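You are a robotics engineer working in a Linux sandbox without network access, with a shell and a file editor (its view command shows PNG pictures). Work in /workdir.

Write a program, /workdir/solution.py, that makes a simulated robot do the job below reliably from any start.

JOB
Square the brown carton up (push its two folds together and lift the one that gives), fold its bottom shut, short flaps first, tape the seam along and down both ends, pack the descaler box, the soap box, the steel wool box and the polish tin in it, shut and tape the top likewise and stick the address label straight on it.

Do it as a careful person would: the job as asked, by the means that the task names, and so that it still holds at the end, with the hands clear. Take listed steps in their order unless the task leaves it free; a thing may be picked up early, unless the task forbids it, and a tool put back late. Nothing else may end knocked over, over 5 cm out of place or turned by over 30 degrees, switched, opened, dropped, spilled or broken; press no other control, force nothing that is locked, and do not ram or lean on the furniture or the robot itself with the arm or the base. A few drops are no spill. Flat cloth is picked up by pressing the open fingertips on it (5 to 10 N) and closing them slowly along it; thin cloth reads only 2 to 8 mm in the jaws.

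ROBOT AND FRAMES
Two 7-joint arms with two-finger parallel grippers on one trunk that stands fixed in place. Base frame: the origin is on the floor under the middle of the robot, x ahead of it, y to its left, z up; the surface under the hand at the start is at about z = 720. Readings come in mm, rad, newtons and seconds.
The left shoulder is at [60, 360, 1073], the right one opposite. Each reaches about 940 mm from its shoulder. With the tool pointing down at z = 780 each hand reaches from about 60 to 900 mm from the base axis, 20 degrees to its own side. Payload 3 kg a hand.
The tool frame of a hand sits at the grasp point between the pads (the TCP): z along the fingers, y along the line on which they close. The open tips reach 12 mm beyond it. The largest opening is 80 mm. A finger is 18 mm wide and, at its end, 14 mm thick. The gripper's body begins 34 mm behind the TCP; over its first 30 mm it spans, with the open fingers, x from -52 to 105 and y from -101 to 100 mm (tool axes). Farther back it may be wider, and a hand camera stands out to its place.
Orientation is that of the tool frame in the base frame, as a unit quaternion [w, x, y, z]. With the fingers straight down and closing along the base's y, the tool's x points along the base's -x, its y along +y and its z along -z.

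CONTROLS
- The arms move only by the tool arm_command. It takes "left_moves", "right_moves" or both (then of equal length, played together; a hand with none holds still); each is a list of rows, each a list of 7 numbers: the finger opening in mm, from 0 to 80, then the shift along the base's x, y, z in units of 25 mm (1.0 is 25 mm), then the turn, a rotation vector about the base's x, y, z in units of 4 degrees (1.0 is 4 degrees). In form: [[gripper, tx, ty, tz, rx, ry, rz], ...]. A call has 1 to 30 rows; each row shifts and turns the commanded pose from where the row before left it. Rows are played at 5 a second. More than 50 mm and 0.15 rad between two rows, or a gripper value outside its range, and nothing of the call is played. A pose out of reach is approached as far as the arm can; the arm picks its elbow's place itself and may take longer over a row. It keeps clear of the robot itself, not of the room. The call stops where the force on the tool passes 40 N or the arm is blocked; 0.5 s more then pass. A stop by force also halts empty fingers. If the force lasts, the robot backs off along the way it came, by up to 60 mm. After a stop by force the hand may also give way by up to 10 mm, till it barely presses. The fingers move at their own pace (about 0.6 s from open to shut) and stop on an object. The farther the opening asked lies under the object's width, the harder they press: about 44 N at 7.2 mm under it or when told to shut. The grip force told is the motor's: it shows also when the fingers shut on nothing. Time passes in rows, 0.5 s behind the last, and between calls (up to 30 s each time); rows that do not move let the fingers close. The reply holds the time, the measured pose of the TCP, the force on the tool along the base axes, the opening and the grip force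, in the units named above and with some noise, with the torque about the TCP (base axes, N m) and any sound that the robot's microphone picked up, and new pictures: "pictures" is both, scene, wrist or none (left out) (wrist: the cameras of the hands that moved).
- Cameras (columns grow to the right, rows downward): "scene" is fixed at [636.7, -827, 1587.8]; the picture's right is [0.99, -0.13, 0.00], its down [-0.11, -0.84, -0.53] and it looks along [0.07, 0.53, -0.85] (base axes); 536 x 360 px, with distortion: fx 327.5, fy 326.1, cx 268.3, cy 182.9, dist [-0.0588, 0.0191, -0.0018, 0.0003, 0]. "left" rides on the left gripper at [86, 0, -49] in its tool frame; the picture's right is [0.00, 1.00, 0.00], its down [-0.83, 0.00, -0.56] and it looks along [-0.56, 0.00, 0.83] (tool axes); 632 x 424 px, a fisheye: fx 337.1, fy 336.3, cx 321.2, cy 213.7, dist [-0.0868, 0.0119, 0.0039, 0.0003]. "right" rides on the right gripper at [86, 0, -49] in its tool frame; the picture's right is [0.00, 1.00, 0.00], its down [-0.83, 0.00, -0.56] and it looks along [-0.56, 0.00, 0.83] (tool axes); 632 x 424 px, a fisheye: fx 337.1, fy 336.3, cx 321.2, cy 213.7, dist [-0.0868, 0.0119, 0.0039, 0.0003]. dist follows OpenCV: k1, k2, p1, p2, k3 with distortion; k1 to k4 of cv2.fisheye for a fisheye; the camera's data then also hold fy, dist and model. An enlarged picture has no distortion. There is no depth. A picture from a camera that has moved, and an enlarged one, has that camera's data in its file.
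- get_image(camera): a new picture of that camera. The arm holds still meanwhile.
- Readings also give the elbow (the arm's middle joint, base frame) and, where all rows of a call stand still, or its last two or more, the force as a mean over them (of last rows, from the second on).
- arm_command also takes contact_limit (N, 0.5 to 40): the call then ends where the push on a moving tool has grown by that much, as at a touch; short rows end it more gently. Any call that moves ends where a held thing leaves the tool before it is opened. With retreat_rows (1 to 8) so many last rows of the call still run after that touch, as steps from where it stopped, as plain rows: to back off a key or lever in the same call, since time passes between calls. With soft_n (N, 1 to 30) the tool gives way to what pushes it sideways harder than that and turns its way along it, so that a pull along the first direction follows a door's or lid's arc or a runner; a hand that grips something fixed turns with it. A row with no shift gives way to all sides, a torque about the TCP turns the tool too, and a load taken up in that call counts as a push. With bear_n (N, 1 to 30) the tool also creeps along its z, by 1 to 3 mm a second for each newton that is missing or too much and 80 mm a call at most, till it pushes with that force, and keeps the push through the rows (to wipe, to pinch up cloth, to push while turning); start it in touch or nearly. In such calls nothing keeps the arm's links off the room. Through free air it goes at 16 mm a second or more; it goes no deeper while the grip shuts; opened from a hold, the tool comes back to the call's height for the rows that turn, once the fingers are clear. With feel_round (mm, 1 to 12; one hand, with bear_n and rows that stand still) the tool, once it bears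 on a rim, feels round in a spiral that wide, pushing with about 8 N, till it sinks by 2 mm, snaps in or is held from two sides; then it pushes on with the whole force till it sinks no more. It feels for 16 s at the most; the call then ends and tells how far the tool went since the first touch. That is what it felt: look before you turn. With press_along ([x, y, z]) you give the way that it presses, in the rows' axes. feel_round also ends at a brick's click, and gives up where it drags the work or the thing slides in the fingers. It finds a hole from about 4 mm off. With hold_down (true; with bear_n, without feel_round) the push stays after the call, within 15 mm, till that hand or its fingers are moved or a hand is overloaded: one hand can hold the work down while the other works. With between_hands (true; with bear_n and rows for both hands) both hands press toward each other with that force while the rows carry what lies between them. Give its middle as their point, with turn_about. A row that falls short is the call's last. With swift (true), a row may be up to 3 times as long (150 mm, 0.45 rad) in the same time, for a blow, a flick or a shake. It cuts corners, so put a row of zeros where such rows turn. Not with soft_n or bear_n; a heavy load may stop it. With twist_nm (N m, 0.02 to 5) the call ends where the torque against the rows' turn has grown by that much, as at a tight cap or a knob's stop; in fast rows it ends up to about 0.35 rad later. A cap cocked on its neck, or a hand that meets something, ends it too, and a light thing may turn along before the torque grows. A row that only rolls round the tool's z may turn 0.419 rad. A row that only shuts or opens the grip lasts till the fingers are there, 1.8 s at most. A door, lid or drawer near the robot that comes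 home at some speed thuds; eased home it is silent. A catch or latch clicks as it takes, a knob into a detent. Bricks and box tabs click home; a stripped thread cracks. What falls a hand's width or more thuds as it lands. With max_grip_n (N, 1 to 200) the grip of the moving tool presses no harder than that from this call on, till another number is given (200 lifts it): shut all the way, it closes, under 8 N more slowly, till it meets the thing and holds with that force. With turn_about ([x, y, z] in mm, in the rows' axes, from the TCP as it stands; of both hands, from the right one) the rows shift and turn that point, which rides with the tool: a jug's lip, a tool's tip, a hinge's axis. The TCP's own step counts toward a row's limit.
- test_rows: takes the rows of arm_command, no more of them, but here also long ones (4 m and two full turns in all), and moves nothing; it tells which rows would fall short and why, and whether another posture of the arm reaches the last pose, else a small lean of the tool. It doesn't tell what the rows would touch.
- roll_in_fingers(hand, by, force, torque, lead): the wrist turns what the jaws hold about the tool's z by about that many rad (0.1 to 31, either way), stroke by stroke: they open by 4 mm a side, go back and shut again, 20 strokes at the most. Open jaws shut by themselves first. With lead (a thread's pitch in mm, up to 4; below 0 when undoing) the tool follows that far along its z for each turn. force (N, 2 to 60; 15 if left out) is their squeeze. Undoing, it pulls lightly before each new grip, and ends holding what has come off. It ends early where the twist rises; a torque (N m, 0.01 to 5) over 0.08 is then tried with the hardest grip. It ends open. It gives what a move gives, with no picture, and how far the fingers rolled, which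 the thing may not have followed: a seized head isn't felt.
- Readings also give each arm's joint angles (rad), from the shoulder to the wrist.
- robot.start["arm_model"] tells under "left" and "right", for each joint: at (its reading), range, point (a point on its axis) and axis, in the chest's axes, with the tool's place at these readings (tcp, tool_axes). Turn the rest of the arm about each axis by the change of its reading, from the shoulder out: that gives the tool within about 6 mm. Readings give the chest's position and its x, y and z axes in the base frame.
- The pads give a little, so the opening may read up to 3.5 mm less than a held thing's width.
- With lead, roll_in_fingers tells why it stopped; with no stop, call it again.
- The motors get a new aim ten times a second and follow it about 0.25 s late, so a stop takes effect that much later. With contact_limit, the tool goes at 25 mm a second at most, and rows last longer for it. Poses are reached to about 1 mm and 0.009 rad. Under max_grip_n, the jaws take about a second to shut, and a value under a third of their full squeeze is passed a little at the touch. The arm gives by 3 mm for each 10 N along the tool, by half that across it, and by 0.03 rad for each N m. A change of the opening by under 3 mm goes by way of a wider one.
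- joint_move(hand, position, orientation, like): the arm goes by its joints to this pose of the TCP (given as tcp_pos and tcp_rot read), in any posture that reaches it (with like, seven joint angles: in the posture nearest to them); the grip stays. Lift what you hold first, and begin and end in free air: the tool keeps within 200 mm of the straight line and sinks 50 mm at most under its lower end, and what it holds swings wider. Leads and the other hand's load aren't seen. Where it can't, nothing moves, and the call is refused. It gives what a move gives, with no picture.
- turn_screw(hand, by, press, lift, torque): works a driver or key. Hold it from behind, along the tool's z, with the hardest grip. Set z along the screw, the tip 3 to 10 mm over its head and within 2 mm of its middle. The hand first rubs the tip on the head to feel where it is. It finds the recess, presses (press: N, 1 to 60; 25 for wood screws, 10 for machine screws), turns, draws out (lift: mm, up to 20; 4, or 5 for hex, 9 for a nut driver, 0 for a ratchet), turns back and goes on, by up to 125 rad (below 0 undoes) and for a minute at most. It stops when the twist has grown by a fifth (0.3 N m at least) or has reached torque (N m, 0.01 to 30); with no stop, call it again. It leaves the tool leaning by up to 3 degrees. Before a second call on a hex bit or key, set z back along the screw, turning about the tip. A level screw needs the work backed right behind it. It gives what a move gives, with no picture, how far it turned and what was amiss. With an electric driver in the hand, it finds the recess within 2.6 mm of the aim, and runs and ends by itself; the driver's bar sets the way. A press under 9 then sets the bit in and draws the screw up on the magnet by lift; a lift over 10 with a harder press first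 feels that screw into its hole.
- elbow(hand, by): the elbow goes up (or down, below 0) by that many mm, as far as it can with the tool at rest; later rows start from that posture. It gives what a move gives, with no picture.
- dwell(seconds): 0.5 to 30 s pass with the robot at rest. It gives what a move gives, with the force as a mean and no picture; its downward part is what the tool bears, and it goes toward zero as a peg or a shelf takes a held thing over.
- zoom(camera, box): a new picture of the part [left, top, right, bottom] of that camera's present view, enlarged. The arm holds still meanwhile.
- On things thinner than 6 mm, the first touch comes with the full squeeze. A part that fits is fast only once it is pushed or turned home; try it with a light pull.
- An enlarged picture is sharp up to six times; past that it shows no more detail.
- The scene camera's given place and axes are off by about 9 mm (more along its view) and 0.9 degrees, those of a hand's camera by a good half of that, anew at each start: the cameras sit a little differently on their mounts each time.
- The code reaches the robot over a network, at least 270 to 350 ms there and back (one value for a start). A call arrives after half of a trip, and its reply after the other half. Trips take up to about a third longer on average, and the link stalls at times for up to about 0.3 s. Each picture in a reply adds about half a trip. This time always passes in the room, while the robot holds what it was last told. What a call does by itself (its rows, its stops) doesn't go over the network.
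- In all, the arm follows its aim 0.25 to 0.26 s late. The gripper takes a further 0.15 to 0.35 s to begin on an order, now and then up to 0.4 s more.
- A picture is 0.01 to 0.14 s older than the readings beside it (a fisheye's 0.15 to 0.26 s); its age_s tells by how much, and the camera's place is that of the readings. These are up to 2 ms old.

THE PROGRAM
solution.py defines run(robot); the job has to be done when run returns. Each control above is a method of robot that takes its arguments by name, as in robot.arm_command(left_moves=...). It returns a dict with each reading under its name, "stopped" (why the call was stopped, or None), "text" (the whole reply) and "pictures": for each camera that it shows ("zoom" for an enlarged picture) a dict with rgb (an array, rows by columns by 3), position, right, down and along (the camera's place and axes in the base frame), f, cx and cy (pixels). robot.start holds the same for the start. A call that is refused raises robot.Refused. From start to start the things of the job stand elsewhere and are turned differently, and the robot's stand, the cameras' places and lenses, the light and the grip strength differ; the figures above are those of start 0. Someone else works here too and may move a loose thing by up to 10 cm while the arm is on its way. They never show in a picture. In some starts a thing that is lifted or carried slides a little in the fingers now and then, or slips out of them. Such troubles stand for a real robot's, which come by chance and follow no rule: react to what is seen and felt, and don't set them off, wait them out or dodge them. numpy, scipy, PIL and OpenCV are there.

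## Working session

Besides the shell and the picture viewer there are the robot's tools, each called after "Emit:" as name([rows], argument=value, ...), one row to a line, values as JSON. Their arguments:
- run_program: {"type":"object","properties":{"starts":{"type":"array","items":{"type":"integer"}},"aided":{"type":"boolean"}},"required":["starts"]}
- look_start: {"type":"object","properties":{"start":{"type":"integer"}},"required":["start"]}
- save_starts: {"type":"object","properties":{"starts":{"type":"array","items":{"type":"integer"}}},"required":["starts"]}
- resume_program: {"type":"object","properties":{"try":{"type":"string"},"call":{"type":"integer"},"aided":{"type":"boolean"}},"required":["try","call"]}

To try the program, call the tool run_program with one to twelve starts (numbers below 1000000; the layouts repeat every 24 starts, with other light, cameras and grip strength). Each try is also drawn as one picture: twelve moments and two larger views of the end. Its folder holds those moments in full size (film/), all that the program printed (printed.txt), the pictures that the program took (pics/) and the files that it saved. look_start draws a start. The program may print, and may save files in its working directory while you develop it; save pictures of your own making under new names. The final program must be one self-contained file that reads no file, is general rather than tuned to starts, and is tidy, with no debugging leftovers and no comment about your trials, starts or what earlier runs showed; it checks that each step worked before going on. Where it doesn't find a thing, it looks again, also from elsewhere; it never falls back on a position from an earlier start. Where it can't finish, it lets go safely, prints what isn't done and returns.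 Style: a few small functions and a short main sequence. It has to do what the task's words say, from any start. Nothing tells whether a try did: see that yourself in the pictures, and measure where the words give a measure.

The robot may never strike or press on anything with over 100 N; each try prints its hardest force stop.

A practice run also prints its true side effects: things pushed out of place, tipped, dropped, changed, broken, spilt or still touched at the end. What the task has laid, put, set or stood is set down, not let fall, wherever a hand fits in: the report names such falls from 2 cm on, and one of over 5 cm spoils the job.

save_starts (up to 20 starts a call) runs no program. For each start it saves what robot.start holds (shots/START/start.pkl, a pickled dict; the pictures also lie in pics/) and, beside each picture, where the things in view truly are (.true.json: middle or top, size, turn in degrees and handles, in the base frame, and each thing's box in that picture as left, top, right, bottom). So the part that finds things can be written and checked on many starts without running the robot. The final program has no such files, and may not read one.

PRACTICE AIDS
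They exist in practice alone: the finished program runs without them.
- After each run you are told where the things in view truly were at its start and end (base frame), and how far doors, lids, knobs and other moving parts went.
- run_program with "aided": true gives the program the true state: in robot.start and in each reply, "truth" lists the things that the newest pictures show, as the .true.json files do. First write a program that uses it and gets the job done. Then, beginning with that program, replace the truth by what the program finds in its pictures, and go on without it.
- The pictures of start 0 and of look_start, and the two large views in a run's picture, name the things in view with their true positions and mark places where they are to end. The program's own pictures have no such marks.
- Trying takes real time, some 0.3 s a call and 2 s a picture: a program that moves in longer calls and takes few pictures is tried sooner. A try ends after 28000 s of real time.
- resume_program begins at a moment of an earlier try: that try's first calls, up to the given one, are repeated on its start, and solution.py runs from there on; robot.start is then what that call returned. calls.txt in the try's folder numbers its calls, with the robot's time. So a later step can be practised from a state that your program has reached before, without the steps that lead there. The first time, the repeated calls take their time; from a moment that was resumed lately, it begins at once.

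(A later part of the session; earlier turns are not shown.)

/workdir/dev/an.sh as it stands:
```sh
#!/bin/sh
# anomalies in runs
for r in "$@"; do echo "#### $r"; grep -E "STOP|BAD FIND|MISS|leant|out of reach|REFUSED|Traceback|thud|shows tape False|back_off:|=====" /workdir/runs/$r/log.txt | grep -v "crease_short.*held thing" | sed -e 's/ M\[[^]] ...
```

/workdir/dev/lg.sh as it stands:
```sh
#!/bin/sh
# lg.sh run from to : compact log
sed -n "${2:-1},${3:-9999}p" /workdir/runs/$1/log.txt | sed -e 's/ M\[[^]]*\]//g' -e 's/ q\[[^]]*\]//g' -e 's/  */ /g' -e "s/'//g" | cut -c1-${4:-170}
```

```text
truly, at the start (base frame, mm): brown carton middle [667.0, -359.0, 722.0], turned -89.0 degrees; descaler box middle [725.0, -41.0, 751.0], turned 4.0 degrees; brown carton inside top [622.0, -361.0, 808.0], turned -89.0 degrees; soap box middle [615.0, -49.0, 742.0], turned 4.0 degrees; steel wool box middle [732.0, -132.0, 747.0], turned 4.0 degrees; polish tin middle [622.0, -141.0, 741.0], turned -86.0 degrees; address label middle [874.0, -74.0, 795.0], turned -97.0 degrees; grey board middle [674.0, -90.0, 723.0], turned -86.0 degrees; brown carton front bottom flap middle [573.0, -362.0, 722.0], turned to 0.0 degrees (shut 90.0, open 0.0); brown carton back bottom flap middle [577.0, -532.0, 732.0], turned to 0.0 degrees (shut 90.0, open 0.0); orange t-shirt middle [678.0, 215.0, 751.0]; brown carton left bottom flap middle [576.0, -327.0, 729.0], turned to 0.0 degrees (shut 90.0, open 0.0); brown carton right bottom flap middle [582.0, -567.0, 725.0], turned to -0.0 degrees (shut 90.0, open 0.0); brown carton back wall middle [671.0, -529.0, 732.0], turned to 178.0 degrees (shut 90.0, open 0.0); brown carton left wall middle [666.0, -324.0, 729.0], turned to 2.0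 degrees (shut 90.0, open 0.0); wash basket middle [800.0, 205.0, 762.0], turned -90.0 degrees
truly, at the end (base frame, mm): brown carton middle [630.0, -229.0, 772.0], turned -1.0 degrees; descaler box middle [636.0, -287.0, 780.0], turned 89.0 degrees; brown carton inside top [629.0, -315.0, 728.0], turned -1.0 degrees; soap box middle [638.0, -281.0, 739.0], turned 89.0 degrees; steel wool box middle [725.0, -287.0, 748.0], turned 90.0 degrees; polish tin middle [629.0, -361.0, 739.0], turned -176.0 degrees; address label middle [600.0, -272.0, 825.0], turned -91.0 degrees; brown carton back top flap middle [634.0, -359.0, 823.0], turned to 89.8 degrees (shut 90.0, open 0.0); brown carton back wall middle [633.0, -402.0, 772.0], turned to 92.2 degrees (shut 90.0, open 0.0); orange t-shirt middle [678.0, 215.0, 751.0]; brown carton left top flap middle [553.0, -312.0, 817.0], turned to 92.3 degrees (shut 90.0, open 0.0); brown carton right top flap middle [710.0, -319.0, 819.0], turned to 89.8 degrees (shut 90.0, open 0.0); blue tape gun middle [722.0, -790.0, 749.0], turned 23.0 degrees; brown carton front top flap middle [629.0, -272.0, 823.0], turned to 90.1 degrees (shut 90.0, open 0.0); brown carton left wall middle [510.0, -313.0, 772.0], turned to 87.8 degrees (shut 90.0, open 0.0); brown carton back bottom flap middle [634.0, -359.0, 722.0], turned to 90.0 degrees (shut 90.0, open 0.0)
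truly, parts that move: brown carton front bottom flap turns from 90 (shut) to 0 (open) degrees: 0 at the start, 0 to 90.4 on the way, 90 at the end; brown carton back bottom flap turns from 90 (shut) to 0 (open) degrees: 0 at the start, -3 to 90.3 on the way, 90 at the end; brown carton left bottom flap turns from 90 (shut) to 0 (open) degrees: 0 at the start, 0 to 156.5 on the way, 89.7 at the end; brown carton right bottom flap turns from 90 (shut) to 0 (open) degrees: -0 at the start, -0 to 156.6 on the way, 89.7 at the end; brown carton back wall turns from 90 (shut) to 0 (open) degrees: 178 at the start, 46.9 to 178 on the way, 92.2 at the end; brown carton left wall turns from 90 (shut) to 0 (open) degrees: 2 at the start, 2 to 133.1 on the way, 87.8 at the end; brown carton left top flap turns from 90 (shut) to 0 (open) degrees: 0 at the start, 0 to 157.7 on the way, 92.3 at the end; brown carton front top flap turns from 90 (shut) to 0 (open) degrees: 0 at the start, -3.3 to 90.3 on the way, 90.1 at the end

start 201: the program ran to its end; ended at 1120 s after 481 calls; force stops 0; side effects: none; picture: runs/086_start201/film.png
truly, at the start (base frame, mm): brown carton middle [755.0, -222.0, 722.0], turned -84.0 degrees; descaler box middle [737.0, 139.0, 751.0], turned -5.0 degrees; brown carton inside top [710.0, -227.0, 808.0], turned -84.0 degrees; soap box middle [627.0, 148.0, 742.0], turned -5.0 degrees; steel wool box middle [729.0, 48.0, 747.0], turned -5.0 degrees; polish tin middle [620.0, 56.0, 741.0], turned -95.0 degrees; address label middle [857.0, 102.0, 795.0], turned -89.0 degrees; grey board middle [678.0, 99.0, 723.0], turned -95.0 degrees; orange t-shirt middle [678.0, 365.0, 751.0]; brown carton left bottom flap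 middle [661.0, -197.0, 729.0], turned to 0.0 degrees (shut 90.0, open 0.0); brown carton front bottom flap middle [661.0, -232.0, 722.0], turned to 0.0 degrees (shut 90.0, open 0.0); label feeder middle [883.0, 102.0, 757.0], turned -89.0 degrees; brown carton back bottom flap middle [680.0, -401.0, 732.0], turned to 0.0 degrees (shut 90.0, open 0.0); wash basket middle [800.0, 355.0, 762.0], turned -90.0 degrees; brown carton right bottom flap middle [687.0, -435.0, 725.0], turned to -0.0 degrees (shut 90.0, open 0.0); brown carton left wall middle [751.0, -187.0, 729.0], turned to 2.0 degrees (shut 90.0, open 0.0)
truly, at the end (base frame, mm): brown carton middle [640.0, -224.0, 772.0], turned -1.0 degrees; descaler box middle [647.0, -281.0, 780.0], turned 89.0 degrees; address label middle [610.0, -270.0, 825.0], turned -91.0 degrees; brown carton back top flap middle [643.0, -355.0, 823.0], turned to 89.8 degrees (shut 90.0, open 0.0); blue tape gun middle [721.0, -590.0, 749.0], turned 13.0 degrees; brown carton back wall middle [642.0, -398.0, 772.0], turned to 92.0 degrees (shut 90.0, open 0.0); brown carton left top flap middle [562.0, -308.0, 817.0], turned to 93.1 degrees (shut 90.0, open 0.0); orange t-shirt middle [678.0, 365.0, 751.0]; brown carton right top flap middle [720.0, -314.0, 819.0], turned to 89.8 degrees (shut 90.0, open 0.0); brown carton front top flap middle [639.0, -267.0, 823.0], turned to 90.1 degrees (shut 90.0, open 0.0); brown carton left wall middle [519.0, -309.0, 772.0], turned to 88.0 degrees (shut 90.0, open 0.0); grey board middle [678.0, 99.0, 723.0], turned -95.0 degrees
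truly, parts that move: brown carton left bottom flap turns from 90 (shut) to 0 (open) degrees: 0 at the start, 0 to 155.4 on the way, 89.7 at the end; brown carton front bottom flap turns from 90 (shut) to 0 (open) degrees: 0 at the start, 0 to 90.4 on the way, 90 at the end; brown carton back bottom flap turns from 90 (shut) to 0 (open) degrees: 0 at the start, -3.1 to 90.2 on the way, 90 at the end; brown carton right bottom flap turns from 90 (shut) to 0 (open) degrees: -0 at the start, -0.8 to 155.2 on the way, 89.8 at the end; brown carton left wall turns from 90 (shut) to 0 (open) degrees: 2 at the start, 2 to 132.5 on the way, 88 at the end; brown carton back wall turns from 90 (shut) to 0 (open) degrees: 178 at the start, 47.5 to 178 on the way, 92 at the end; brown carton back top flap turns from 90 (shut) to 0 (open) degrees: 0 at the start, -5.1 to 90.3 on the way, 89.8 at the end; brown carton front top flap turns from 90 (shut) to 0 (open) degrees: 0 at the start, -2.9 to 90.4 on the way, 90.1 at the end

start 207: the program ran to its end; ended at 1244 s after 558 calls; force stops 0; side effects: none; picture: runs/086_start207/film.png
truly, at the start (base frame, mm): brown carton middle [713.0, -278.0, 722.0], turned -100.0 degrees; descaler box middle [769.0, 17.0, 751.0], turned 2.0 degrees; brown carton inside top [670.0, -270.0, 808.0], turned -100.0 degrees; soap box middle [659.0, 13.0, 742.0], turned 2.0 degrees; steel wool box middle [772.0, -75.0, 747.0], turned 2.0 degrees; polish tin middle [662.0, -79.0, 741.0], turned -88.0 degrees; address label middle [889.0, 58.0, 795.0], turned -88.0 degrees; orange t-shirt middle [678.0, 315.0, 751.0]; wash basket middle [800.0, 305.0, 762.0], turned -90.0 degrees; brown carton back bottom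 flap middle [591.0, -428.0, 732.0], turned to 0.0 degrees (shut 90.0, open 0.0); brown carton front bottom flap middle [621.0, -261.0, 722.0], turned to 0.0 degrees (shut 90.0, open 0.0); grey board middle [716.0, -30.0, 723.0], turned -88.0 degrees; brown carton left bottom flap middle [631.0, -227.0, 729.0], turned to 0.0 degrees (shut 90.0, open 0.0); brown carton back wall middle [683.0, -445.0, 732.0], turned to 178.0 degrees (shut 90.0, open 0.0); teal t-shirt middle [930.0, 302.0, 756.0]; label feeder middle [915.0, 59.0, 757.0], turned -88.0 degrees
truly, at the end (base frame, mm): brown carton middle [635.0, -230.0, 772.0], turned -2.0 degrees; descaler box middle [641.0, -288.0, 780.0], turned 87.0 degrees; soap box middle [640.0, -281.0, 739.0], turned 88.0 degrees; steel wool box middle [726.0, -287.0, 748.0], turned 88.0 degrees; polish tin middle [634.0, -360.0, 739.0], turned -177.0 degrees; address label middle [606.0, -273.0, 825.0], turned -93.0 degrees; brown carton back top flap middle [636.0, -361.0, 823.0], turned to 89.8 degrees (shut 90.0, open 0.0); blue tape gun middle [709.0, -669.0, 749.0], turned 6.0 degrees; brown carton back wall middle [634.0, -404.0, 772.0], turned to 92.1 degrees (shut 90.0, open 0.0); orange t-shirt middle [678.0, 315.0, 751.0]; brown carton left top flap middle [556.0, -312.0, 817.0], turned to 93.0 degrees (shut 90.0, open 0.0); brown carton right top flap middle [713.0, -322.0, 819.0], turned to 89.9 degrees (shut 90.0, open 0.0); brown carton front top flap middle [633.0, -273.0, 823.0], turned to 90.2 degrees (shut 90.0, open 0.0); brown carton left wall middle [513.0, -312.0, 772.0], turned to 87.9 degrees (shut 90.0, open 0.0); brown carton back bottom flap middle [636.0, -361.0, 722.0], turned to 90.0 degrees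 (shut 90.0, open 0.0); brown carton right wall middle [756.0, -322.0, 772.0], turned to 87.9 degrees (shut 90.0, open 0.0)
truly, parts that move: brown carton back bottom flap turns from 90 (shut) to 0 (open) degrees: 0 at the start, -3.1 to 90.4 on the way, 90 at the end; brown carton front bottom flap turns from 90 (shut) to 0 (open) degrees: 0 at the start, 0 to 90.4 on the way, 90 at the end; brown carton left bottom flap turns from 90 (shut) to 0 (open) degrees: 0 at the start, 0 to 156.7 on the way, 89.7 at the end; brown carton back wall turns from 90 (shut) to 0 (open) degrees: 178 at the start, 47 to 178 on the way, 92.1 at the end; brown carton left wall turns from 90 (shut) to 0 (open) degrees: 2 at the start, 2 to 133 on the way, 87.9 at the end; brown carton back top flap turns from 90 (shut) to 0 (open) degrees: 0 at the start, -6.3 to 90.3 on the way, 89.8 at the end; brown carton front top flap turns from 90 (shut) to 0 (open) degrees: 0 at the start, -2 to 90.4 on the way, 90.2 at the end; brown carton left top flap turns from 90 (shut) to 0 (open) degrees: 0 at the start, 0 to 155.2 on the way, 93 at the end

start 209: the program ran to its end; ended at 1268 s after 556 calls; force stops 1, the hardest at 40 N; side effects: none; picture: runs/086_start209/film.png
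truly, at the start (base frame, mm): brown carton middle [762.0, -387.0, 722.0], turned -116.0 degrees; descaler box middle [772.0, -13.0, 751.0], turned -2.0 degrees; brown carton inside top [722.0, -368.0, 808.0], turned -116.0 degrees; soap box middle [662.0, -8.0, 742.0], turned -2.0 degrees; steel wool box middle [768.0, -105.0, 747.0], turned -2.0 degrees; polish tin middle [659.0, -100.0, 741.0], turned -92.0 degrees; address label middle [902.0, -50.0, 795.0], turned -100.0 degrees; orange t-shirt middle [678.0, 215.0, 751.0]; wash basket middle [800.0, 205.0, 762.0], turned -90.0 degrees; brown carton back bottom flap middle [603.0, -499.0, 732.0], turned to 0.0 degrees (shut 90.0, open 0.0); brown carton front bottom flap middle [677.0, -346.0, 722.0], turned to 0.0 degrees (shut 90.0, open 0.0); brown carton left bottom flap middle [696.0, -316.0, 729.0], turned to 0.0 degrees (shut 90.0, open 0.0); grey board middle [715.0, -55.0, 723.0], turned -92.0 degrees; brown carton right bottom flap middle [592.0, -532.0, 725.0], turned to -0.0 degrees (shut 90.0, open 0.0); teal t-shirt middle [930.0, 202.0, 756.0]; brown carton back wall middle [688.0, -540.0, 732.0], turned to 178.0 degrees (shut 90.0, open 0.0)
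truly, at the end (base frame, mm): brown carton middle [647.0, -229.0, 772.0], turned -4.0 degrees; descaler box middle [650.0, -284.0, 780.0], turned 87.0 degrees; soap box middle [649.0, -278.0, 739.0], turned 86.0 degrees; steel wool box middle [736.0, -290.0, 748.0], turned 87.0 degrees; polish tin middle [640.0, -358.0, 739.0], turned 174.0 degrees; address label middle [618.0, -271.0, 825.0], turned -94.0 degrees; brown carton back top flap middle [645.0, -359.0, 823.0], turned to 89.8 degrees (shut 90.0, open 0.0); brown carton back wall middle [642.0, -403.0, 773.0], turned to 92.2 degrees (shut 90.0, open 0.0); orange t-shirt middle [678.0, 215.0, 751.0]; brown carton left top flap middle [566.0, -309.0, 816.0], turned to 94.4 degrees (shut 90.0, open 0.0); brown carton right top flap middle [723.0, -322.0, 819.0], turned to 89.9 degrees (shut 90.0, open 0.0); blue tape gun middle [739.0, -784.0, 749.0], turned 3.0 degrees; brown carton front top flap middle [644.0, -272.0, 823.0], turned to 90.1 degrees (shut 90.0, open 0.0); brown carton left wall middle [523.0, -308.0, 772.0], turned to 87.8 degrees (shut 90.0, open 0.0); brown carton back bottom flap middle [645.0, -359.0, 722.0], turned to 90.0 degrees (shut 90.0, open 0.0); brown carton right wall middle [766.0, -323.0, 772.0], turned to 87.8 degrees (shut 90.0, open 0.0)
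truly, parts that move: brown carton back bottom flap turns from 90 (shut) to 0 (open) degrees: 0 at the start, -3.1 to 90.3 on the way, 90 at the end; brown carton front bottom flap turns from 90 (shut) to 0 (open) degrees: 0 at the start, 0 to 90.4 on the way, 90 at the end; brown carton left bottom flap turns from 90 (shut) to 0 (open) degrees: 0 at the start, 0 to 157.3 on the way, 89.7 at the end; brown carton right bottom flap turns from 90 (shut) to 0 (open) degrees: -0 at the start, -0.3 to 156.2 on the way, 89.8 at the end; brown carton back wall turns from 90 (shut) to 0 (open) degrees: 178 at the start, 46.9 to 178 on the way, 92.2 at the end; brown carton left wall turns from 90 (shut) to 0 (open) degrees: 2 at the start, 2 to 133.1 on the way, 87.8 at the end; brown carton left top flap turns from 90 (shut) to 0 (open) degrees: 0 at the start, 0 to 159.9 on the way, 94.4 at the end; brown carton right wall turns from 90 (shut) to 0 (open) degrees: 2 at the start, 2 to 133.1 on the way, 87.8 at the end

start 205: the program ran to its end; ended at 1130 s after 481 calls; force stops 0; side effects: none; picture: runs/086_start205/film.png
truly, at the start (base frame, mm): brown carton middle [701.0, -289.0, 722.0], turned -76.0 degrees; descaler box middle [739.0, 72.0, 751.0], turned -2.0 degrees; brown carton inside top [658.0, -300.0, 808.0], turned -76.0 degrees; soap box middle [629.0, 75.0, 742.0], turned -2.0 degrees; steel wool box middle [736.0, -20.0, 747.0], turned -2.0 degrees; polish tin middle [626.0, -17.0, 741.0], turned -92.0 degrees; address label middle [882.0, 62.0, 795.0], turned -100.0 degrees; brown carton left bottom flap middle [606.0, -277.0, 729.0], turned to 0.0 degrees (shut 90.0, open 0.0); brown carton front bottom flap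 middle [610.0, -312.0, 722.0], turned to 0.0 degrees (shut 90.0, open 0.0); brown carton back bottom flap middle [652.0, -476.0, 732.0], turned to 0.0 degrees (shut 90.0, open 0.0); brown carton left wall middle [693.0, -255.0, 729.0], turned to 2.0 degrees (shut 90.0, open 0.0); brown carton back wall middle [743.0, -454.0, 732.0], turned to 178.0 degrees (shut 90.0, open 0.0); orange t-shirt middle [678.0, 315.0, 751.0]
truly, at the end (base frame, mm): brown carton middle [642.0, -233.0, 772.0], turned -5.0 degrees; descaler box middle [642.0, -293.0, 780.0], turned 84.0 degrees; soap box middle [639.0, -285.0, 739.0], turned 85.0 degrees; steel wool box middle [726.0, -292.0, 748.0], turned 88.0 degrees; polish tin middle [630.0, -366.0, 739.0], turned 175.0 degrees; address label middle [611.0, -274.0, 825.0], turned -95.0 degrees; brown carton back top flap middle [636.0, -363.0, 823.0], turned to 89.8 degrees (shut 90.0, open 0.0); blue tape gun middle [702.0, -695.0, 749.0], turned 15.0 degrees; brown carton back wall middle [632.0, -406.0, 772.0], turned to 91.8 degrees (shut 90.0, open 0.0); orange t-shirt middle [678.0, 315.0, 751.0]; brown carton left top flap middle [559.0, -312.0, 817.0], turned to 93.1 degrees (shut 90.0, open 0.0); brown carton right top flap middle [715.0, -327.0, 819.0], turned to 89.9 degrees (shut 90.0, open 0.0); brown carton front top flap middle [638.0, -276.0, 823.0], turned to 90.2 degrees (shut 90.0, open 0.0); brown carton back bottom flap middle [636.0, -363.0, 722.0], turned to 90.0 degrees (shut 90.0, open 0.0); brown carton left wall middle [515.0, -310.0, 772.0], turned to 88.2 degrees (shut 90.0, open 0.0); brown carton right wall middle [758.0, -329.0, 772.0], turned to 88.2 degrees (shut 90.0, open 0.0)
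truly, parts that move: brown carton left bottom flap turns from 90 (shut) to 0 (open) degrees: 0 at the start, 0 to 156.1 on the way, 89.7 at the end; brown carton front bottom flap turns from 90 (shut) to 0 (open) degrees: 0 at the start, 0 to 90.5 on the way, 90 at the end; brown carton back bottom flap turns from 90 (shut) to 0 (open) degrees: 0 at the start, -3 to 90.4 on the way, 90 at the end; brown carton left wall turns from 90 (shut) to 0 (open) degrees: 2 at the start, 2 to 133.6 on the way, 88.2 at the end; brown carton back wall turns from 90 (shut) to 0 (open) degrees: 178 at the start, 46.4 to 178 on the way, 91.8 at the end; brown carton left top flap turns from 90 (shut) to 0 (open) degrees: 0 at the start, 0 to 156 on the way, 93.1 at the end; brown carton front top flap turns from 90 (shut) to 0 (open) degrees: 0 at the start, -0.8 to 90.4 on the way, 90.2 at the end; brown carton back top flap turns from 90 (shut) to 0 (open) degrees: 0 at the start, -7.9 to 90.3 on the way, 89.8 at the end

start 192: the program ran to its end; ended at 1054 s after 477 calls; force stops 0; side effects: none; picture: runs/086_start192/film.png
truly, at the start (base frame, mm): brown carton middle [672.0, -384.0, 722.0], turned -93.0 degrees; descaler box middle [629.0, -163.0, 751.0], turned 173.0 degrees; brown carton inside top [627.0, -382.0, 808.0], turned -93.0 degrees; soap box middle [738.0, -177.0, 742.0], turned 173.0 degrees; steel wool box middle [641.0, -71.0, 747.0], turned 173.0 degrees; polish tin middle [750.0, -85.0, 741.0], turned 83.0 degrees; address label middle [875.0, -74.0, 795.0], turned -79.0 degrees; brown carton back bottom flap middle [570.0, -549.0, 732.0], turned to 0.0 degrees (shut 90.0, open 0.0); brown carton front bottom flap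 middle [578.0, -380.0, 722.0], turned to 0.0 degrees (shut 90.0, open 0.0); orange t-shirt middle [678.0, 215.0, 751.0]; brown carton left bottom flap middle [584.0, -345.0, 729.0], turned to 0.0 degrees (shut 90.0, open 0.0); grey board middle [689.0, -125.0, 723.0], turned 83.0 degrees; brown carton back wall middle [664.0, -554.0, 732.0], turned to 178.0 degrees (shut 90.0, open 0.0); wash basket middle [800.0, 205.0, 762.0], turned -90.0 degrees; brown carton left wall middle [673.0, -349.0, 729.0], turned to 2.0 degrees (shut 90.0, open 0.0); label feeder middle [900.0, -69.0, 757.0], turned -79.0 degrees
truly, at the end (base frame, mm): brown carton middle [630.0, -253.0, 772.0], turned -1.0 degrees; descaler box middle [635.0, -309.0, 780.0], turned -91.0 degrees; brown carton inside top [629.0, -340.0, 728.0], turned -1.0 degrees; soap box middle [633.0, -306.0, 739.0], turned -91.0 degrees; steel wool box middle [723.0, -312.0, 748.0], turned -90.0 degrees; polish tin middle [629.0, -384.0, 739.0], turned -9.0 degrees; address label middle [604.0, -297.0, 825.0], turned -91.0 degrees; brown carton back top flap middle [634.0, -383.0, 823.0], turned to 89.7 degrees (shut 90.0, open 0.0); brown carton back wall middle [634.0, -426.0, 772.0], turned to 92.2 degrees (shut 90.0, open 0.0); brown carton left top flap middle [553.0, -337.0, 816.0], turned to 93.9 degrees (shut 90.0, open 0.0); brown carton right top flap middle [710.0, -342.0, 819.0], turned to 89.7 degrees (shut 90.0, open 0.0); orange t-shirt middle [678.0, 215.0, 751.0]; blue tape gun middle [728.0, -748.0, 749.0], turned 4.0 degrees; brown carton front top flap middle [629.0, -296.0, 823.0], turned to 89.7 degrees (shut 90.0, open 0.0); brown carton left wall middle [510.0, -338.0, 772.0], turned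 to 87.8 degrees (shut 90.0, open 0.0); brown carton back bottom flap middle [634.0, -383.0, 722.0], turned to 90.0 degrees (shut 90.0, open 0.0)
truly, parts that move: brown carton back bottom flap turns from 90 (shut) to 0 (open) degrees: 0 at the start, -3 to 90 on the way, 90 at the end; brown carton front bottom flap turns from 90 (shut) to 0 (open) degrees: 0 at the start, 0 to 90.4 on the way, 90 at the end; brown carton left bottom flap turns from 90 (shut) to 0 (open) degrees: 0 at the start, 0 to 153.2 on the way, 89.7 at the end; brown carton back wall turns from 90 (shut) to 0 (open) degrees: 178 at the start, 47.6 to 178 on the way, 92.2 at the end; brown carton left wall turns from 90 (shut) to 0 (open) degrees: 2 at the start, 2 to 132.4 on the way, 87.8 at the end; brown carton left top flap turns from 90 (shut) to 0 (open) degrees: 0 at the start, 0 to 159.2 on the way, 93.9 at the end; brown carton front top flap turns from 90 (shut) to 0 (open) degrees: 0 at the start, -2 to 90.4 on the way, 89.7 at the end; brown carton back top flap turns from 90 (shut) to 0 (open) degrees: 0 at the start, -7.3 to 90.3 on the way, 89.7 at the end

start 194: the program ran to its end; ended at 1043 s after 447 calls; force stops 0; side effects: none; picture: runs/086_start194/film.png
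truly, at the start (base frame, mm): brown carton middle [691.0, -282.0, 722.0], turned -92.0 degrees; descaler box middle [725.0, 60.0, 751.0], turned 4.0 degrees; brown carton inside top [647.0, -280.0, 808.0], turned -92.0 degrees; soap box middle [616.0, 52.0, 742.0], turned 4.0 degrees; steel wool box middle [732.0, -32.0, 747.0], turned 4.0 degrees; polish tin middle [622.0, -40.0, 741.0], turned -86.0 degrees; address label middle [860.0, 22.0, 795.0], turned -71.0 degrees; brown carton front bottom flap middle [598.0, -278.0, 722.0], turned to 0.0 degrees (shut 90.0, open 0.0); brown carton left bottom flap middle [603.0, -243.0, 729.0], turned to 0.0 degrees (shut 90.0, open 0.0); brown carton back bottom flap middle [591.0, -448.0, 732.0], turned to 0.0 degrees (shut 90.0, open 0.0); brown carton left wall middle [693.0, -247.0, 729.0], turned to 2.0 degrees (shut 90.0, open 0.0); brown carton back wall middle [685.0, -452.0, 732.0], turned to 178.0 degrees (shut 90.0, open 0.0); brown carton left top flap middle [783.0, -251.0, 729.0], turned to 0.0 degrees (shut 90.0, open 0.0); brown carton front top flap middle [785.0, -286.0, 722.0], turned to 0.0 degrees (shut 90.0, open 0.0); brown carton back top flap middle [778.0, -456.0, 732.0], turned to 0.0 degrees (shut 90.0, open 0.0); orange t-shirt middle [678.0, 315.0, 751.0]
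truly, at the end (base frame, mm): brown carton middle [635.0, -228.0, 772.0], turned -1.0 degrees; descaler box middle [639.0, -282.0, 780.0], turned 89.0 degrees; soap box middle [632.0, -283.0, 739.0], turned 90.0 degrees; steel wool box middle [726.0, -279.0, 748.0], turned 92.0 degrees; polish tin middle [632.0, -357.0, 739.0], turned -176.0 degrees; address label middle [607.0, -269.0, 825.0], turned -91.0 degrees; brown carton back top flap middle [639.0, -359.0, 823.0], turned to 89.8 degrees (shut 90.0, open 0.0); brown carton back wall middle [638.0, -402.0, 772.0], turned to 91.9 degrees (shut 90.0, open 0.0); blue tape gun middle [731.0, -634.0, 749.0], turned -7.0 degrees; orange t-shirt middle [678.0, 315.0, 751.0]; brown carton left top flap middle [558.0, -313.0, 816.0], turned to 94.0 degrees (shut 90.0, open 0.0); brown carton right top flap middle [715.0, -317.0, 819.0], turned to 89.9 degrees (shut 90.0, open 0.0); brown carton front top flap middle [634.0, -271.0, 823.0], turned to 90.2 degrees (shut 90.0, open 0.0); brown carton left wall middle [515.0, -314.0, 772.0], turned to 88.1 degrees (shut 90.0, open 0.0); brown carton back bottom flap middle [639.0, -359.0, 722.0], turned to 90.0 degrees (shut 90.0, open 0.0); brown carton right wall middle [758.0, -316.0, 772.0], turned to 88.1 degrees (shut 90.0, open 0.0)
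truly, parts that move: brown carton front bottom flap turns from 90 (shut) to 0 (open) degrees: 0 at the start, 0 to 90.5 on the way, 90 at the end; brown carton left bottom flap turns from 90 (shut) to 0 (open) degrees: 0 at the start, 0 to 156 on the way, 89.7 at the end; brown carton back bottom flap turns from 90 (shut) to 0 (open) degrees: 0 at the start, -3 to 90.4 on the way, 90 at the end; brown carton left wall turns from 90 (shut) to 0 (open) degrees: 2 at the start, 2 to 132.9 on the way, 88.1 at the end; brown carton back wall turns from 90 (shut) to 0 (open) degrees: 178 at the start, 47.1 to 178 on the way, 91.9 at the end; brown carton left top flap turns from 90 (shut) to 0 (open) degrees: 0 at the start, 0 to 158.8 on the way, 94 at the end; brown carton front top flap turns from 90 (shut) to 0 (open) degrees: 0 at the start, -0.5 to 90.4 on the way, 90.2 at the end; brown carton back top flap turns from 90 (shut) to 0 (open) degrees: 0 at the start, -6.2 to 90.3 on the way, 89.8 at the end

start 198: the program ran to its end; ended at 1113 s after 499 calls; force stops 0; side effects: none; picture: runs/086_start198/film.png
truly, at the start (base frame, mm): brown carton middle [747.0, -272.0, 722.0], turned -97.0 degrees; descaler box middle [701.0, -45.0, 751.0], turned -98.0 degrees; brown carton inside top [702.0, -267.0, 808.0], turned -97.0 degrees; soap box middle [717.0, 64.0, 742.0], turned -98.0 degrees; steel wool box middle [610.0, -31.0, 747.0], turned -98.0 degrees; polish tin middle [626.0, 78.0, 741.0], turned 172.0 degrees; address label middle [852.0, 66.0, 795.0], turned -94.0 degrees; brown carton back bottom flap middle [634.0, -430.0, 732.0], turned to 0.0 degrees (shut 90.0, open 0.0); brown carton front bottom flap middle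 [654.0, -261.0, 722.0], turned to 0.0 degrees (shut 90.0, open 0.0); brown carton right bottom flap middle [633.0, -466.0, 725.0], turned to -0.0 degrees (shut 90.0, open 0.0); brown carton left bottom flap middle [662.0, -227.0, 729.0], turned to 0.0 degrees (shut 90.0, open 0.0); brown carton back wall middle [727.0, -441.0, 732.0], turned to 178.0 degrees (shut 90.0, open 0.0); brown carton right wall middle [723.0, -476.0, 725.0], turned to 2.0 degrees (shut 90.0, open 0.0); brown carton left wall middle [751.0, -238.0, 729.0], turned to 2.0 degrees (shut 90.0, open 0.0); grey board middle [664.0, 16.0, 723.0], turned 172.0 degrees; brown carton back top flap middle [820.0, -452.0, 732.0], turned to 0.0 degrees (shut 90.0, open 0.0)
truly, at the end (base frame, mm): brown carton middle [633.0, -233.0, 772.0], turned -1.0 degrees; descaler box middle [637.0, -289.0, 780.0], turned -92.0 degrees; soap box middle [636.0, -285.0, 739.0], turned -91.0 degrees; steel wool box middle [724.0, -291.0, 748.0], turned -90.0 degrees; polish tin middle [631.0, -363.0, 739.0], turned 21.0 degrees; address label middle [605.0, -279.0, 825.0], turned -91.0 degrees; brown carton back top flap middle [637.0, -364.0, 823.0], turned to 89.8 degrees (shut 90.0, open 0.0); brown carton back wall middle [636.0, -407.0, 772.0], turned to 92.2 degrees (shut 90.0, open 0.0); blue tape gun middle [714.0, -679.0, 749.0], turned 20.0 degrees; brown carton left top flap middle [556.0, -317.0, 817.0], turned to 93.5 degrees (shut 90.0, open 0.0); orange t-shirt middle [678.0, 315.0, 751.0]; brown carton right top flap middle [713.0, -323.0, 819.0], turned to 89.9 degrees (shut 90.0, open 0.0); brown carton front top flap middle [633.0, -277.0, 823.0], turned to 90.2 degrees (shut 90.0, open 0.0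); brown carton left wall middle [513.0, -318.0, 772.0], turned to 87.8 degrees (shut 90.0, open 0.0); brown carton back bottom flap middle [637.0, -364.0, 722.0], turned to 90.0 degrees (shut 90.0, open 0.0); brown carton right wall middle [757.0, -323.0, 772.0], turned to 87.8 degrees (shut 90.0, open 0.0)
truly, parts that move: brown carton back bottom flap turns from 90 (shut) to 0 (open) degrees: 0 at the start, -3.1 to 90.3 on the way, 90 at the end; brown carton front bottom flap turns from 90 (shut) to 0 (open) degrees: 0 at the start, 0 to 90.4 on the way, 90 at the end; brown carton right bottom flap turns from 90 (shut) to 0 (open) degrees: -0 at the start, -0 to 156.1 on the way, 89.8 at the end; brown carton left bottom flap turns from 90 (shut) to 0 (open) degrees: 0 at the start, 0 to 155.5 on the way, 89.7 at the end; brown carton back wall turns from 90 (shut) to 0 (open) degrees: 178 at the start, 46.6 to 178 on the way, 92.2 at the end; brown carton right wall turns from 90 (shut) to 0 (open) degrees: 2 at the start, 2 to 133.4 on the way, 87.8 at the end; brown carton left wall turns from 90 (shut) to 0 (open) degrees: 2 at the start, 2 to 133.4 on the way, 87.8 at the end; brown carton back top flap turns from 90 (shut) to 0 (open) degrees: 0 at the start, -7.8 to 90.3 on the way, 89.8 at the end

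start 200: the program ran to its end; ended at 1151 s after 492 calls; force stops 0; side effects: none; picture: runs/086_start200/film.png
truly, at the start (base frame, mm): brown carton middle [684.0, -276.0, 722.0], turned -67.0 degrees; descaler box middle [734.0, 75.0, 751.0], turned -5.0 degrees; brown carton inside top [643.0, -294.0, 808.0], turned -67.0 degrees; soap box middle [625.0, 84.0, 742.0], turned -5.0 degrees; steel wool box middle [727.0, -17.0, 747.0], turned -5.0 degrees; polish tin middle [617.0, -8.0, 741.0], turned -95.0 degrees; address label middle [864.0, 68.0, 795.0], turned -89.0 degrees; orange t-shirt middle [678.0, 315.0, 751.0]; brown carton left bottom flap middle [587.0, -279.0, 729.0], turned to 0.0 degrees (shut 90.0, open 0.0); brown carton front bottom flap middle [597.0, -313.0, 722.0], turned to 0.0 degrees (shut 90.0, open 0.0); grey board middle [676.0, 34.0, 723.0], turned -95.0 degrees; wash basket middle [800.0, 305.0, 762.0], turned -90.0 degrees; brown carton left wall middle [670.0, -244.0, 729.0], turned to 2.0 degrees (shut 90.0, open 0.0); brown carton back bottom flap middle [664.0, -469.0, 732.0], turned to 0.0 degrees (shut 90.0, open 0.0); label feeder middle [890.0, 68.0, 757.0], turned -89.0 degrees; brown carton back wall middle [750.0, -432.0, 732.0], turned to 178.0 degrees (shut 90.0, open 0.0)
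truly, at the end (base frame, mm): brown carton middle [633.0, -230.0, 772.0], turned -2.0 degrees; descaler box middle [639.0, -290.0, 780.0], turned 88.0 degrees; soap box middle [639.0, -282.0, 739.0], turned 88.0 degrees; steel wool box middle [723.0, -292.0, 748.0], turned 89.0 degrees; polish tin middle [630.0, -363.0, 739.0], turned 173.0 degrees; address label middle [607.0, -276.0, 825.0], turned -92.0 degrees; brown carton back top flap middle [635.0, -361.0, 823.0], turned to 89.8 degrees (shut 90.0, open 0.0); brown carton back wall middle [633.0, -404.0, 772.0], turned to 92.2 degrees (shut 90.0, open 0.0); blue tape gun middle [719.0, -678.0, 749.0], turned 26.0 degrees; orange t-shirt middle [678.0, 315.0, 751.0]; brown carton left top flap middle [554.0, -313.0, 817.0], turned to 93.4 degrees (shut 90.0, open 0.0); brown carton right top flap middle [712.0, -322.0, 819.0], turned to 89.9 degrees (shut 90.0, open 0.0); brown carton front top flap middle [632.0, -274.0, 823.0], turned to 90.2 degrees (shut 90.0, open 0.0); brown carton left wall middle [511.0, -313.0, 772.0], turned to 87.8 degrees (shut 90.0, open 0.0); brown carton back bottom flap middle [635.0, -361.0, 722.0], turned to 90.0 degrees (shut 90.0, open 0.0); brown carton right wall middle [755.0, -322.0, 772.0], turned to 87.8 degrees (shut 90.0, open 0.0)
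truly, parts that move: brown carton left bottom flap turns from 90 (shut) to 0 (open) degrees: 0 at the start, 0 to 155.3 on the way, 89.7 at the end; brown carton front bottom flap turns from 90 (shut) to 0 (open) degrees: 0 at the start, 0 to 90.4 on the way, 90 at the end; brown carton left wall turns from 90 (shut) to 0 (open) degrees: 2 at the start, 2 to 133.4 on the way, 87.8 at the end; brown carton back bottom flap turns from 90 (shut) to 0 (open) degrees: 0 at the start, -3.1 to 90.4 on the way, 90 at the end; brown carton back wall turns from 90 (shut) to 0 (open) degrees: 178 at the start, 46.6 to 178 on the way, 92.2 at the end; brown carton left top flap turns from 90 (shut) to 0 (open) degrees: 0 at the start, 0 to 155.4 on the way, 93.4 at the end; brown carton front top flap turns from 90 (shut) to 0 (open) degrees: 0 at the start, -1.8 to 90.4 on the way, 90.2 at the end; brown carton back top flap turns from 90 (shut) to 0 (open) degrees: 0 at the start, -6.9 to 90.3 on the way, 89.8 at the end
```

```bash
cd /workdir; sh dev/an.sh $(cd runs; ls -d 086_*)
```

```text
#### 086_start192
=0@ 19 =1@ 68 =2@ 122 =3@ 174 =4@ 196 =5@ 307 =6@ 366 =7@ 418 
#### 086_start194
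=0@ 19 =1@ 67 =2@ 121 =3@ 171 =4@ 193 =5@ 288 =6@ 338 =7@ 388 
#### 086_start195
=0@ 19 =1@ 81 =2@ 135 =3@ 220 =4@ 242 =5@ 377 =6@ 426 =7@ 477 
490 1166s stick_label/lay_label:1421 r[570,-301,856] F[0,0,0] g0.3 TXT [right hand out of reach, : row 19 (row 19: joint 6 at its end (1 is at the shoulder); short by 6.0 mm and 0.0 rad)]
498 1184s stick_label/lay_label:1425 r[555,-302,860] F[0,0,0] g11.7 TXT [right hand out of reach, : row 6 (row 6: joint 6 at its end (1 is at the shoulder); short by 4.0 mm and 0.0 rad)]
510 1206s r[648,-307,1060] F[-1,0,0] g79.7 STOP row 2 (left hand): the force on the tool passed its limit at 41 N (the readings are from 
Traceback (most recent call last):

#### 086_start196
=0@ 19 =1@ 68 =2@ 122 =3@ 172 =4@ 194 =5@ 305 =6@ 354 =7@ 404 
#### 086_start198
=0@ 19 =1@ 73 =2@ 128 =3@ 178 =4@ 200 
281 657s pack/pick:1272 r[681,55,824] F[1,0,0] g0.0 STOP row 4 (right hand): the held thing left the tool; the commanded pose is now the measured 
 MISS pick stopped in row 4 (right hand): the held thing left the tool; the commanded pose is now the measured one
286 666s pack_goods/back_off:422 J r[561,55,1080] F[0,0,-1] g11.9 
293 681s pack/pick:1272 r[676,55,823] F[0,1,0] g0.0 STOP row 4 (right hand): the held thing left the tool; the commanded pose is now the measured 
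 MISS pick stopped in row 4 (right hand): the held thing left the tool; the commanded pose is now the measured one
298 690s pack_goods/back_off:422 J r[560,55,1080] F[0,-1,0] g12.0 
=5@ 340 =6@ 390 =7@ 440 
#### 086_start200
=0@ 19 =1@ 80 =2@ 134 =3@ 184 =4@ 206 
 BAD FIND
=5@ 334 =6@ 383 =7@ 433 
#### 086_start201
=0@ 19 =1@ 75 =2@ 128 =3@ 178 =4@ 200 =5@ 323 =6@ 372 =7@ 422 
#### 086_start204
=0@ 19 =1@ 67 =2@ 123 =3@ 173 =4@ 195 
202 519s pack/pick:1272 r[724,51,828] F[0,0,-1] g0.0 STOP row 4 (right hand): the held thing left the tool; the commanded pose is now the measured 
 MISS pick stopped in row 4 (right hand): the held thing left the tool; the commanded pose is now the measured one
207 526s pack_goods/back_off:422 J r[560,51,1081] F[0,0,0] g12.2 
=5@ 345 =6@ 394 =7@ 444 
#### 086_start205
=0@ 19 =1@ 81 =2@ 136 =3@ 186 =4@ 208 =5@ 323 =6@ 372 =7@ 422 
#### 086_start207
=0@ 19 =1@ 73 =2@ 127 =3@ 208 =4@ 230 
237 570s pack/pick:1272 r[661,-79,827] F[-1,0,0] g0.1 STOP row 4 (right hand): the held thing left the tool; the commanded pose is now the measured 
 MISS pick stopped in row 4 (right hand): the held thing left the tool; the commanded pose is now the measured one
242 577s pack_goods/back_off:422 J r[560,-80,1080] F[0,0,0] g12.1 
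311 720s pack/carry_in:1349 r[651,12,984] F[-1,1,0] g0.0 STOP row 6 (right hand): the held thing left the tool; the commanded pose is now the measured 
315 726s pack_goods/back_off:422 J r[561,12,1079] F[0,0,0] g12.0 
=5@ 369 =6@ 418 =7@ 499 
#### 086_start209
=0@ 19 =1@ 82 =2@ 136 =3@ 186 =4@ 208 
328 781s pack/pick:1272 r[768,-13,838] F[-1,0,0] g26.0 STOP row 4 (right hand): the held thing left the tool; the commanded pose is now the measured 
 MISS pick stopped in row 4 (right hand): the held thing left the tool; the commanded pose is now the measured one
333 789s pack_goods/back_off:422 J r[560,-18,1080] F[2,1,0] g38.0 
=5@ 381 =6@ 431 
442 1028s lay_tape/take_gun:1006 r[676,-718,853] F[0,1,2] g0.0 STOP row 9 (right hand): the held thing left the tool; the commanded pose is now the measured 
 MISS lay_tape stopped in row 9 (right hand): the held thing left the tool; the commanded pose is now the measured one
447 1036s tape_seam/back_off:422 J r[560,-720,1081] F[1,0,1] g12.3 
485 1127s lay_tape/return_gun:1013 r[713,-797,778] F[-1,-1,2] g0.2 STOP row 8 (right hand): the force on the tool passed its limit at 40 N (the readings are from 
=7@ 497 
#### 086_start211
=0@ 19 =1@ 74 
 BAD FIND
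=2@ 128 
151 369s tape_seam/lay_tape:1096 r[596,-394,1137] F[0,0,0] g0.1 STOP row 9 (right hand): the held thing left the tool; the commanded pose is now the measured 
155 376s lay_tape/back_off:422 J r[560,-437,1080] F[0,0,1] g11.9 
 MISS find_gun the tape gun was not found
 MISS lay_tape the tape gun was not found
```

```bash
cd /workdir; tail -32 runs/086_start195/log.txt | cut -c1-260
```

```text
499 1186s withdraw:414  r[555,-302,860] F[0,0,0] M[0.0,0.0,0.0] g23.7  
500 1187s withdraw:416  r[526,-313,894] F[0,0,0] M[0.0,-0.0,0.0] g23.7  
501 1189s withdraw:418  r[526,-314,1024] F[0,0,0] M[-0.0,-0.0,0.0] g23.7  
502 1191s withdraw:414  l[654,-255,840] F[0,0,10] M[-0.0,-0.0,-0.0] g11.9  
503 1192s withdraw:416  l[654,-220,861] F[1,0,0] M[0.0,-0.0,0.0] g11.9  
504 1194s withdraw:418  l[655,-219,1013] F[1,0,0] M[-0.0,0.0,-0.1] g11.9  
505 1195s   r[526,-315,1055] F[0,2,1] M[0.0,-0.0,0.0] g23.7  
506 1201s   r[419,-317,949] F[-1,0,0] M[-0.0,0.0,0.0] g79.7  
508 1204s   r[636,-313,1069] F[-5,1,0] M[-0.1,-0.3,0.5] g79.7  
510 1206s   r[648,-307,1060] F[-1,0,0] M[-0.1,-0.0,-0.0] g79.7 STOP row 2 (left hand): the force on the tool passed its limit at 41 N (the readings are from  
Traceback (most recent call last):
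  File "solution.py", line 1603, in run
    for at, h in (((-215, 0, 130), -90), ((0, 0, 250), -90), ((180, -20, 110), -130)): right.look(*overhead(*b(*at), h, 0)); keep('inspect', {}, [])
                                                                                       ~~~~~~~~~~^^^^^^^^^^^^^^^^^^^^^^^^^^
  File "solution.py", line 1520, in look
    v = _look(self, *a); S.view = (S.n, self.name, self.mount, v.picture); S.truth_at_look = dict(S.fresh); return v
  File "solution.py", line 453, in look
    self.travel(position, axes, None if self.load else 80)
    ~~~~~~~~~~~^^^^^^^^^^^^^^^^^^^^^^^^^^^^^^^^^^^^^^^^^^^
  File "solution.py", line 444, in travel
    self.move(position, axes, gap, tail=1)
    ~~~~~~~~~^^^^^^^^^^^^^^^^^^^^^^^^^^^^^
  File "solution.py", line 384, in move
    return self.follow(halfway + [(position, axes, gap)], **options)
           ~~~~~~~~~~~^^^^^^^^^^^^^^^^^^^^^^^^^^^^^^^^^^^^^^^^^^^^^^
  File "solution.py", line 378, in follow
    return play({self: path}, **options)
  File "solution.py", line 506, in play
    raise Stopped(stopped)
<run_path>.Stopped: stopped in row 2 (left hand): the force on the tool passed its limit at 41 N (the readings are from after the stop) (hand on the other arm); the commanded pose is now the measured one

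END 510 ([632.0, -230.0, 772.0], 0.0, 90) {'frontT': 90, 'rightT': 90, 'backT': 90, 'leftT': 94, 'backwall': 92}
```

```bash
cd /workdir; sh dev/lg.sh 086_start195 477 499 w | cut -c1-230; echo; sh dev/lg.sh 086_start211 128 178 | cut -c1-170
```

```text
118 301s fold_together/fold_long:889 l[622,-287,927] F[1,1,5] g0.0 r[653,-352,927] F[0,0,5] g0.0 
119 303s fold_together/take_over:906 B r[653,-352,923] F[-4,0,14] g0.0 
120 304s take_over/press_at:894 l[622,-286,946] F[1,1,2] g0.0 
121 305s take_over/press_at:895 l[607,-314,947] F[0,0,2] g0.0 
122 307s take_over/press_at:896 l[607,-314,941] F[0,-1,4] g0.0 touch 
123 309s take_over/press_at:897 B l[607,-315,923] F[-1,-3,10] g0.0 
124 311s fold_together/take_over:908 r[652,-481,1027] F[0,0,0] g0.0 
 state ([637.0, -401.0, 856.0], 2.0, 90) {frontB: 90, backB: 88, rightB: 92, leftB: 93, backwall: 92, backT: 3} []
126 317s fold_longs/find_shut:797 r[637,-316,1137] F[0,0,0] g79.5 
 shut (637.8,-314.4/1.8 s0.50) ([637.0, -401.0, 856.0], 2.0, 90) {leftB: 93, frontB: 90, backB: 88, rightB: 92, backwall: 92, backT: 3}
 ERR(0.7,0.0/-0.2)
===== 2 tape the bottom after call 128
129 322s drag_gun/find_gun:562 r[620,-626,1078] F[0,0,-1] g79.5 
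 gun (737.6,-687.4/-3.7 s0.72)
 no truth find_gun blue tape gun
131 325s take_gun/drag_gun:993 r[672,-700,798] F[0,0,1] g55.7 
132 328s take_gun/drag_gun:994 r[672,-701,750] F[0,0,0] g55.7 
133 331s take_gun/drag_gun:994 r[672,-701,750] F[-1,-1,0] g21.8 
134 332s take_gun/drag_gun:996 r[651,-690,750] F[0,2,3] g21.8 
135 334s take_gun/drag_gun:997 r[651,-690,748] F[0,0,-1] g31.9 
136 337s lay_tape/take_gun:1003 r[693,-692,748] F[0,0,0] g31.9 
137 339s lay_tape/take_gun:1004 r[693,-692,749] F[0,1,1] g21.8 
138 340s lay_tape/take_gun:1005 r[693,-693,763] F[-1,0,-4] g21.8 
139 344s lay_tape/take_gun:1006 r[639,-614,938] F[0,0,-5] g21.8 
140 347s run_gun/tape_far_end:1022 r[665,-492,1105] F[0,0,-4] g21.8 
141 350s run_gun/tape_far_end:1023 r[816,-309,1026] F[0,1,-4] g21.8 
142 352s run_gun/tape_far_end:1025 r[805,-308,1027] F[2,-1,0] g27.5 touch 
143 353s run_gun/tape_far_end:1027 r[805,-308,1027] F[1,0,3] g22.2 
144 355s run_gun/tape_far_end:1028 B r[802,-308,1027] F[1,0,3] g22.0 
145 357s run_gun/tape_far_end:1029 B r[796,-309,1071] F[2,0,-4] g21.9 
146 358s run_gun/tape_far_end:1030 r[794,-308,1072] F[2,0,-5] g21.9 
147 361s run_gun/climb_edge:1036 r[754,-309,1094] F[4,1,-4] g22.4 
148 363s run_gun/climb_edge:1040 r[754,-309,1100] F[2,0,-5] g22.4 
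149 365s run_gun/climb_edge:1039 B r[755,-310,1088] F[4,1,-2] g22.4 
150 366s tape_seam/lay_tape:1096 r[754,-310,1137] F[1,0,-4] g22.4 
151 369s tape_seam/lay_tape:1096 r[596,-394,1137] F[0,0,0] g0.1 STOP row 9 (right hand): the held thing left the tool; the commanded pose is now the measured 
152 371s back_off/withdraw:414 r[597,-392,1137] F[-1,0,-1] g11.9 
153 372s back_off/withdraw:416 r[599,-437,1136] F[0,0,1] g11.9 
154 373s back_off/withdraw:418 r[599,-437,1136] F[0,0,0] g11.9 
155 376s lay_tape/back_off:422 J r[560,-437,1080] F[0,0,1] g11.9 
156 379s lay_tape/find_shut:797 r[639,-315,1144] F[-1,-1,0] g80.1 
 shut (638.8,-312.4/2.0 s0.42) ([638.0, -400.0, 856.0], 2.0, 90) {leftB: 94, frontB: 90, backB: 88, rightB: 92, backwall: 92}
 ERR(0.8,1.0/0.0)
 state False ([638.0, -400.0, 856.0], 2.0, 90) {leftB: 94, frontB: 90, backB: 88, rightB: 92, backwall: 92} [(blue tape gun, [707.0, -380.0, 949.0], -11.0, 90)]
160 384s drag_gun/find_gun:562 r[619,-627,1081] F[0,0,0] g80.1 
162 387s drag_gun/find_gun:562 r[570,-687,1079] F[-1,0,0] g80.1 
164 391s drag_gun/find_gun:563 r[661,-498,1079] F[0,0,-1] g80.1 
166 420s drag_gun/find_gun:563 r[570,-687,1081] F[-1,0,1] g80.1 
168 448s drag_gun/find_gun:563 r[620,-627,1080] F[0,0,0] g80.1 
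 MISS find_gun the tape gun was not found
 gun Nonecut: invalid byte/character position ‘w’
Try 'cut --help' for more information.
```

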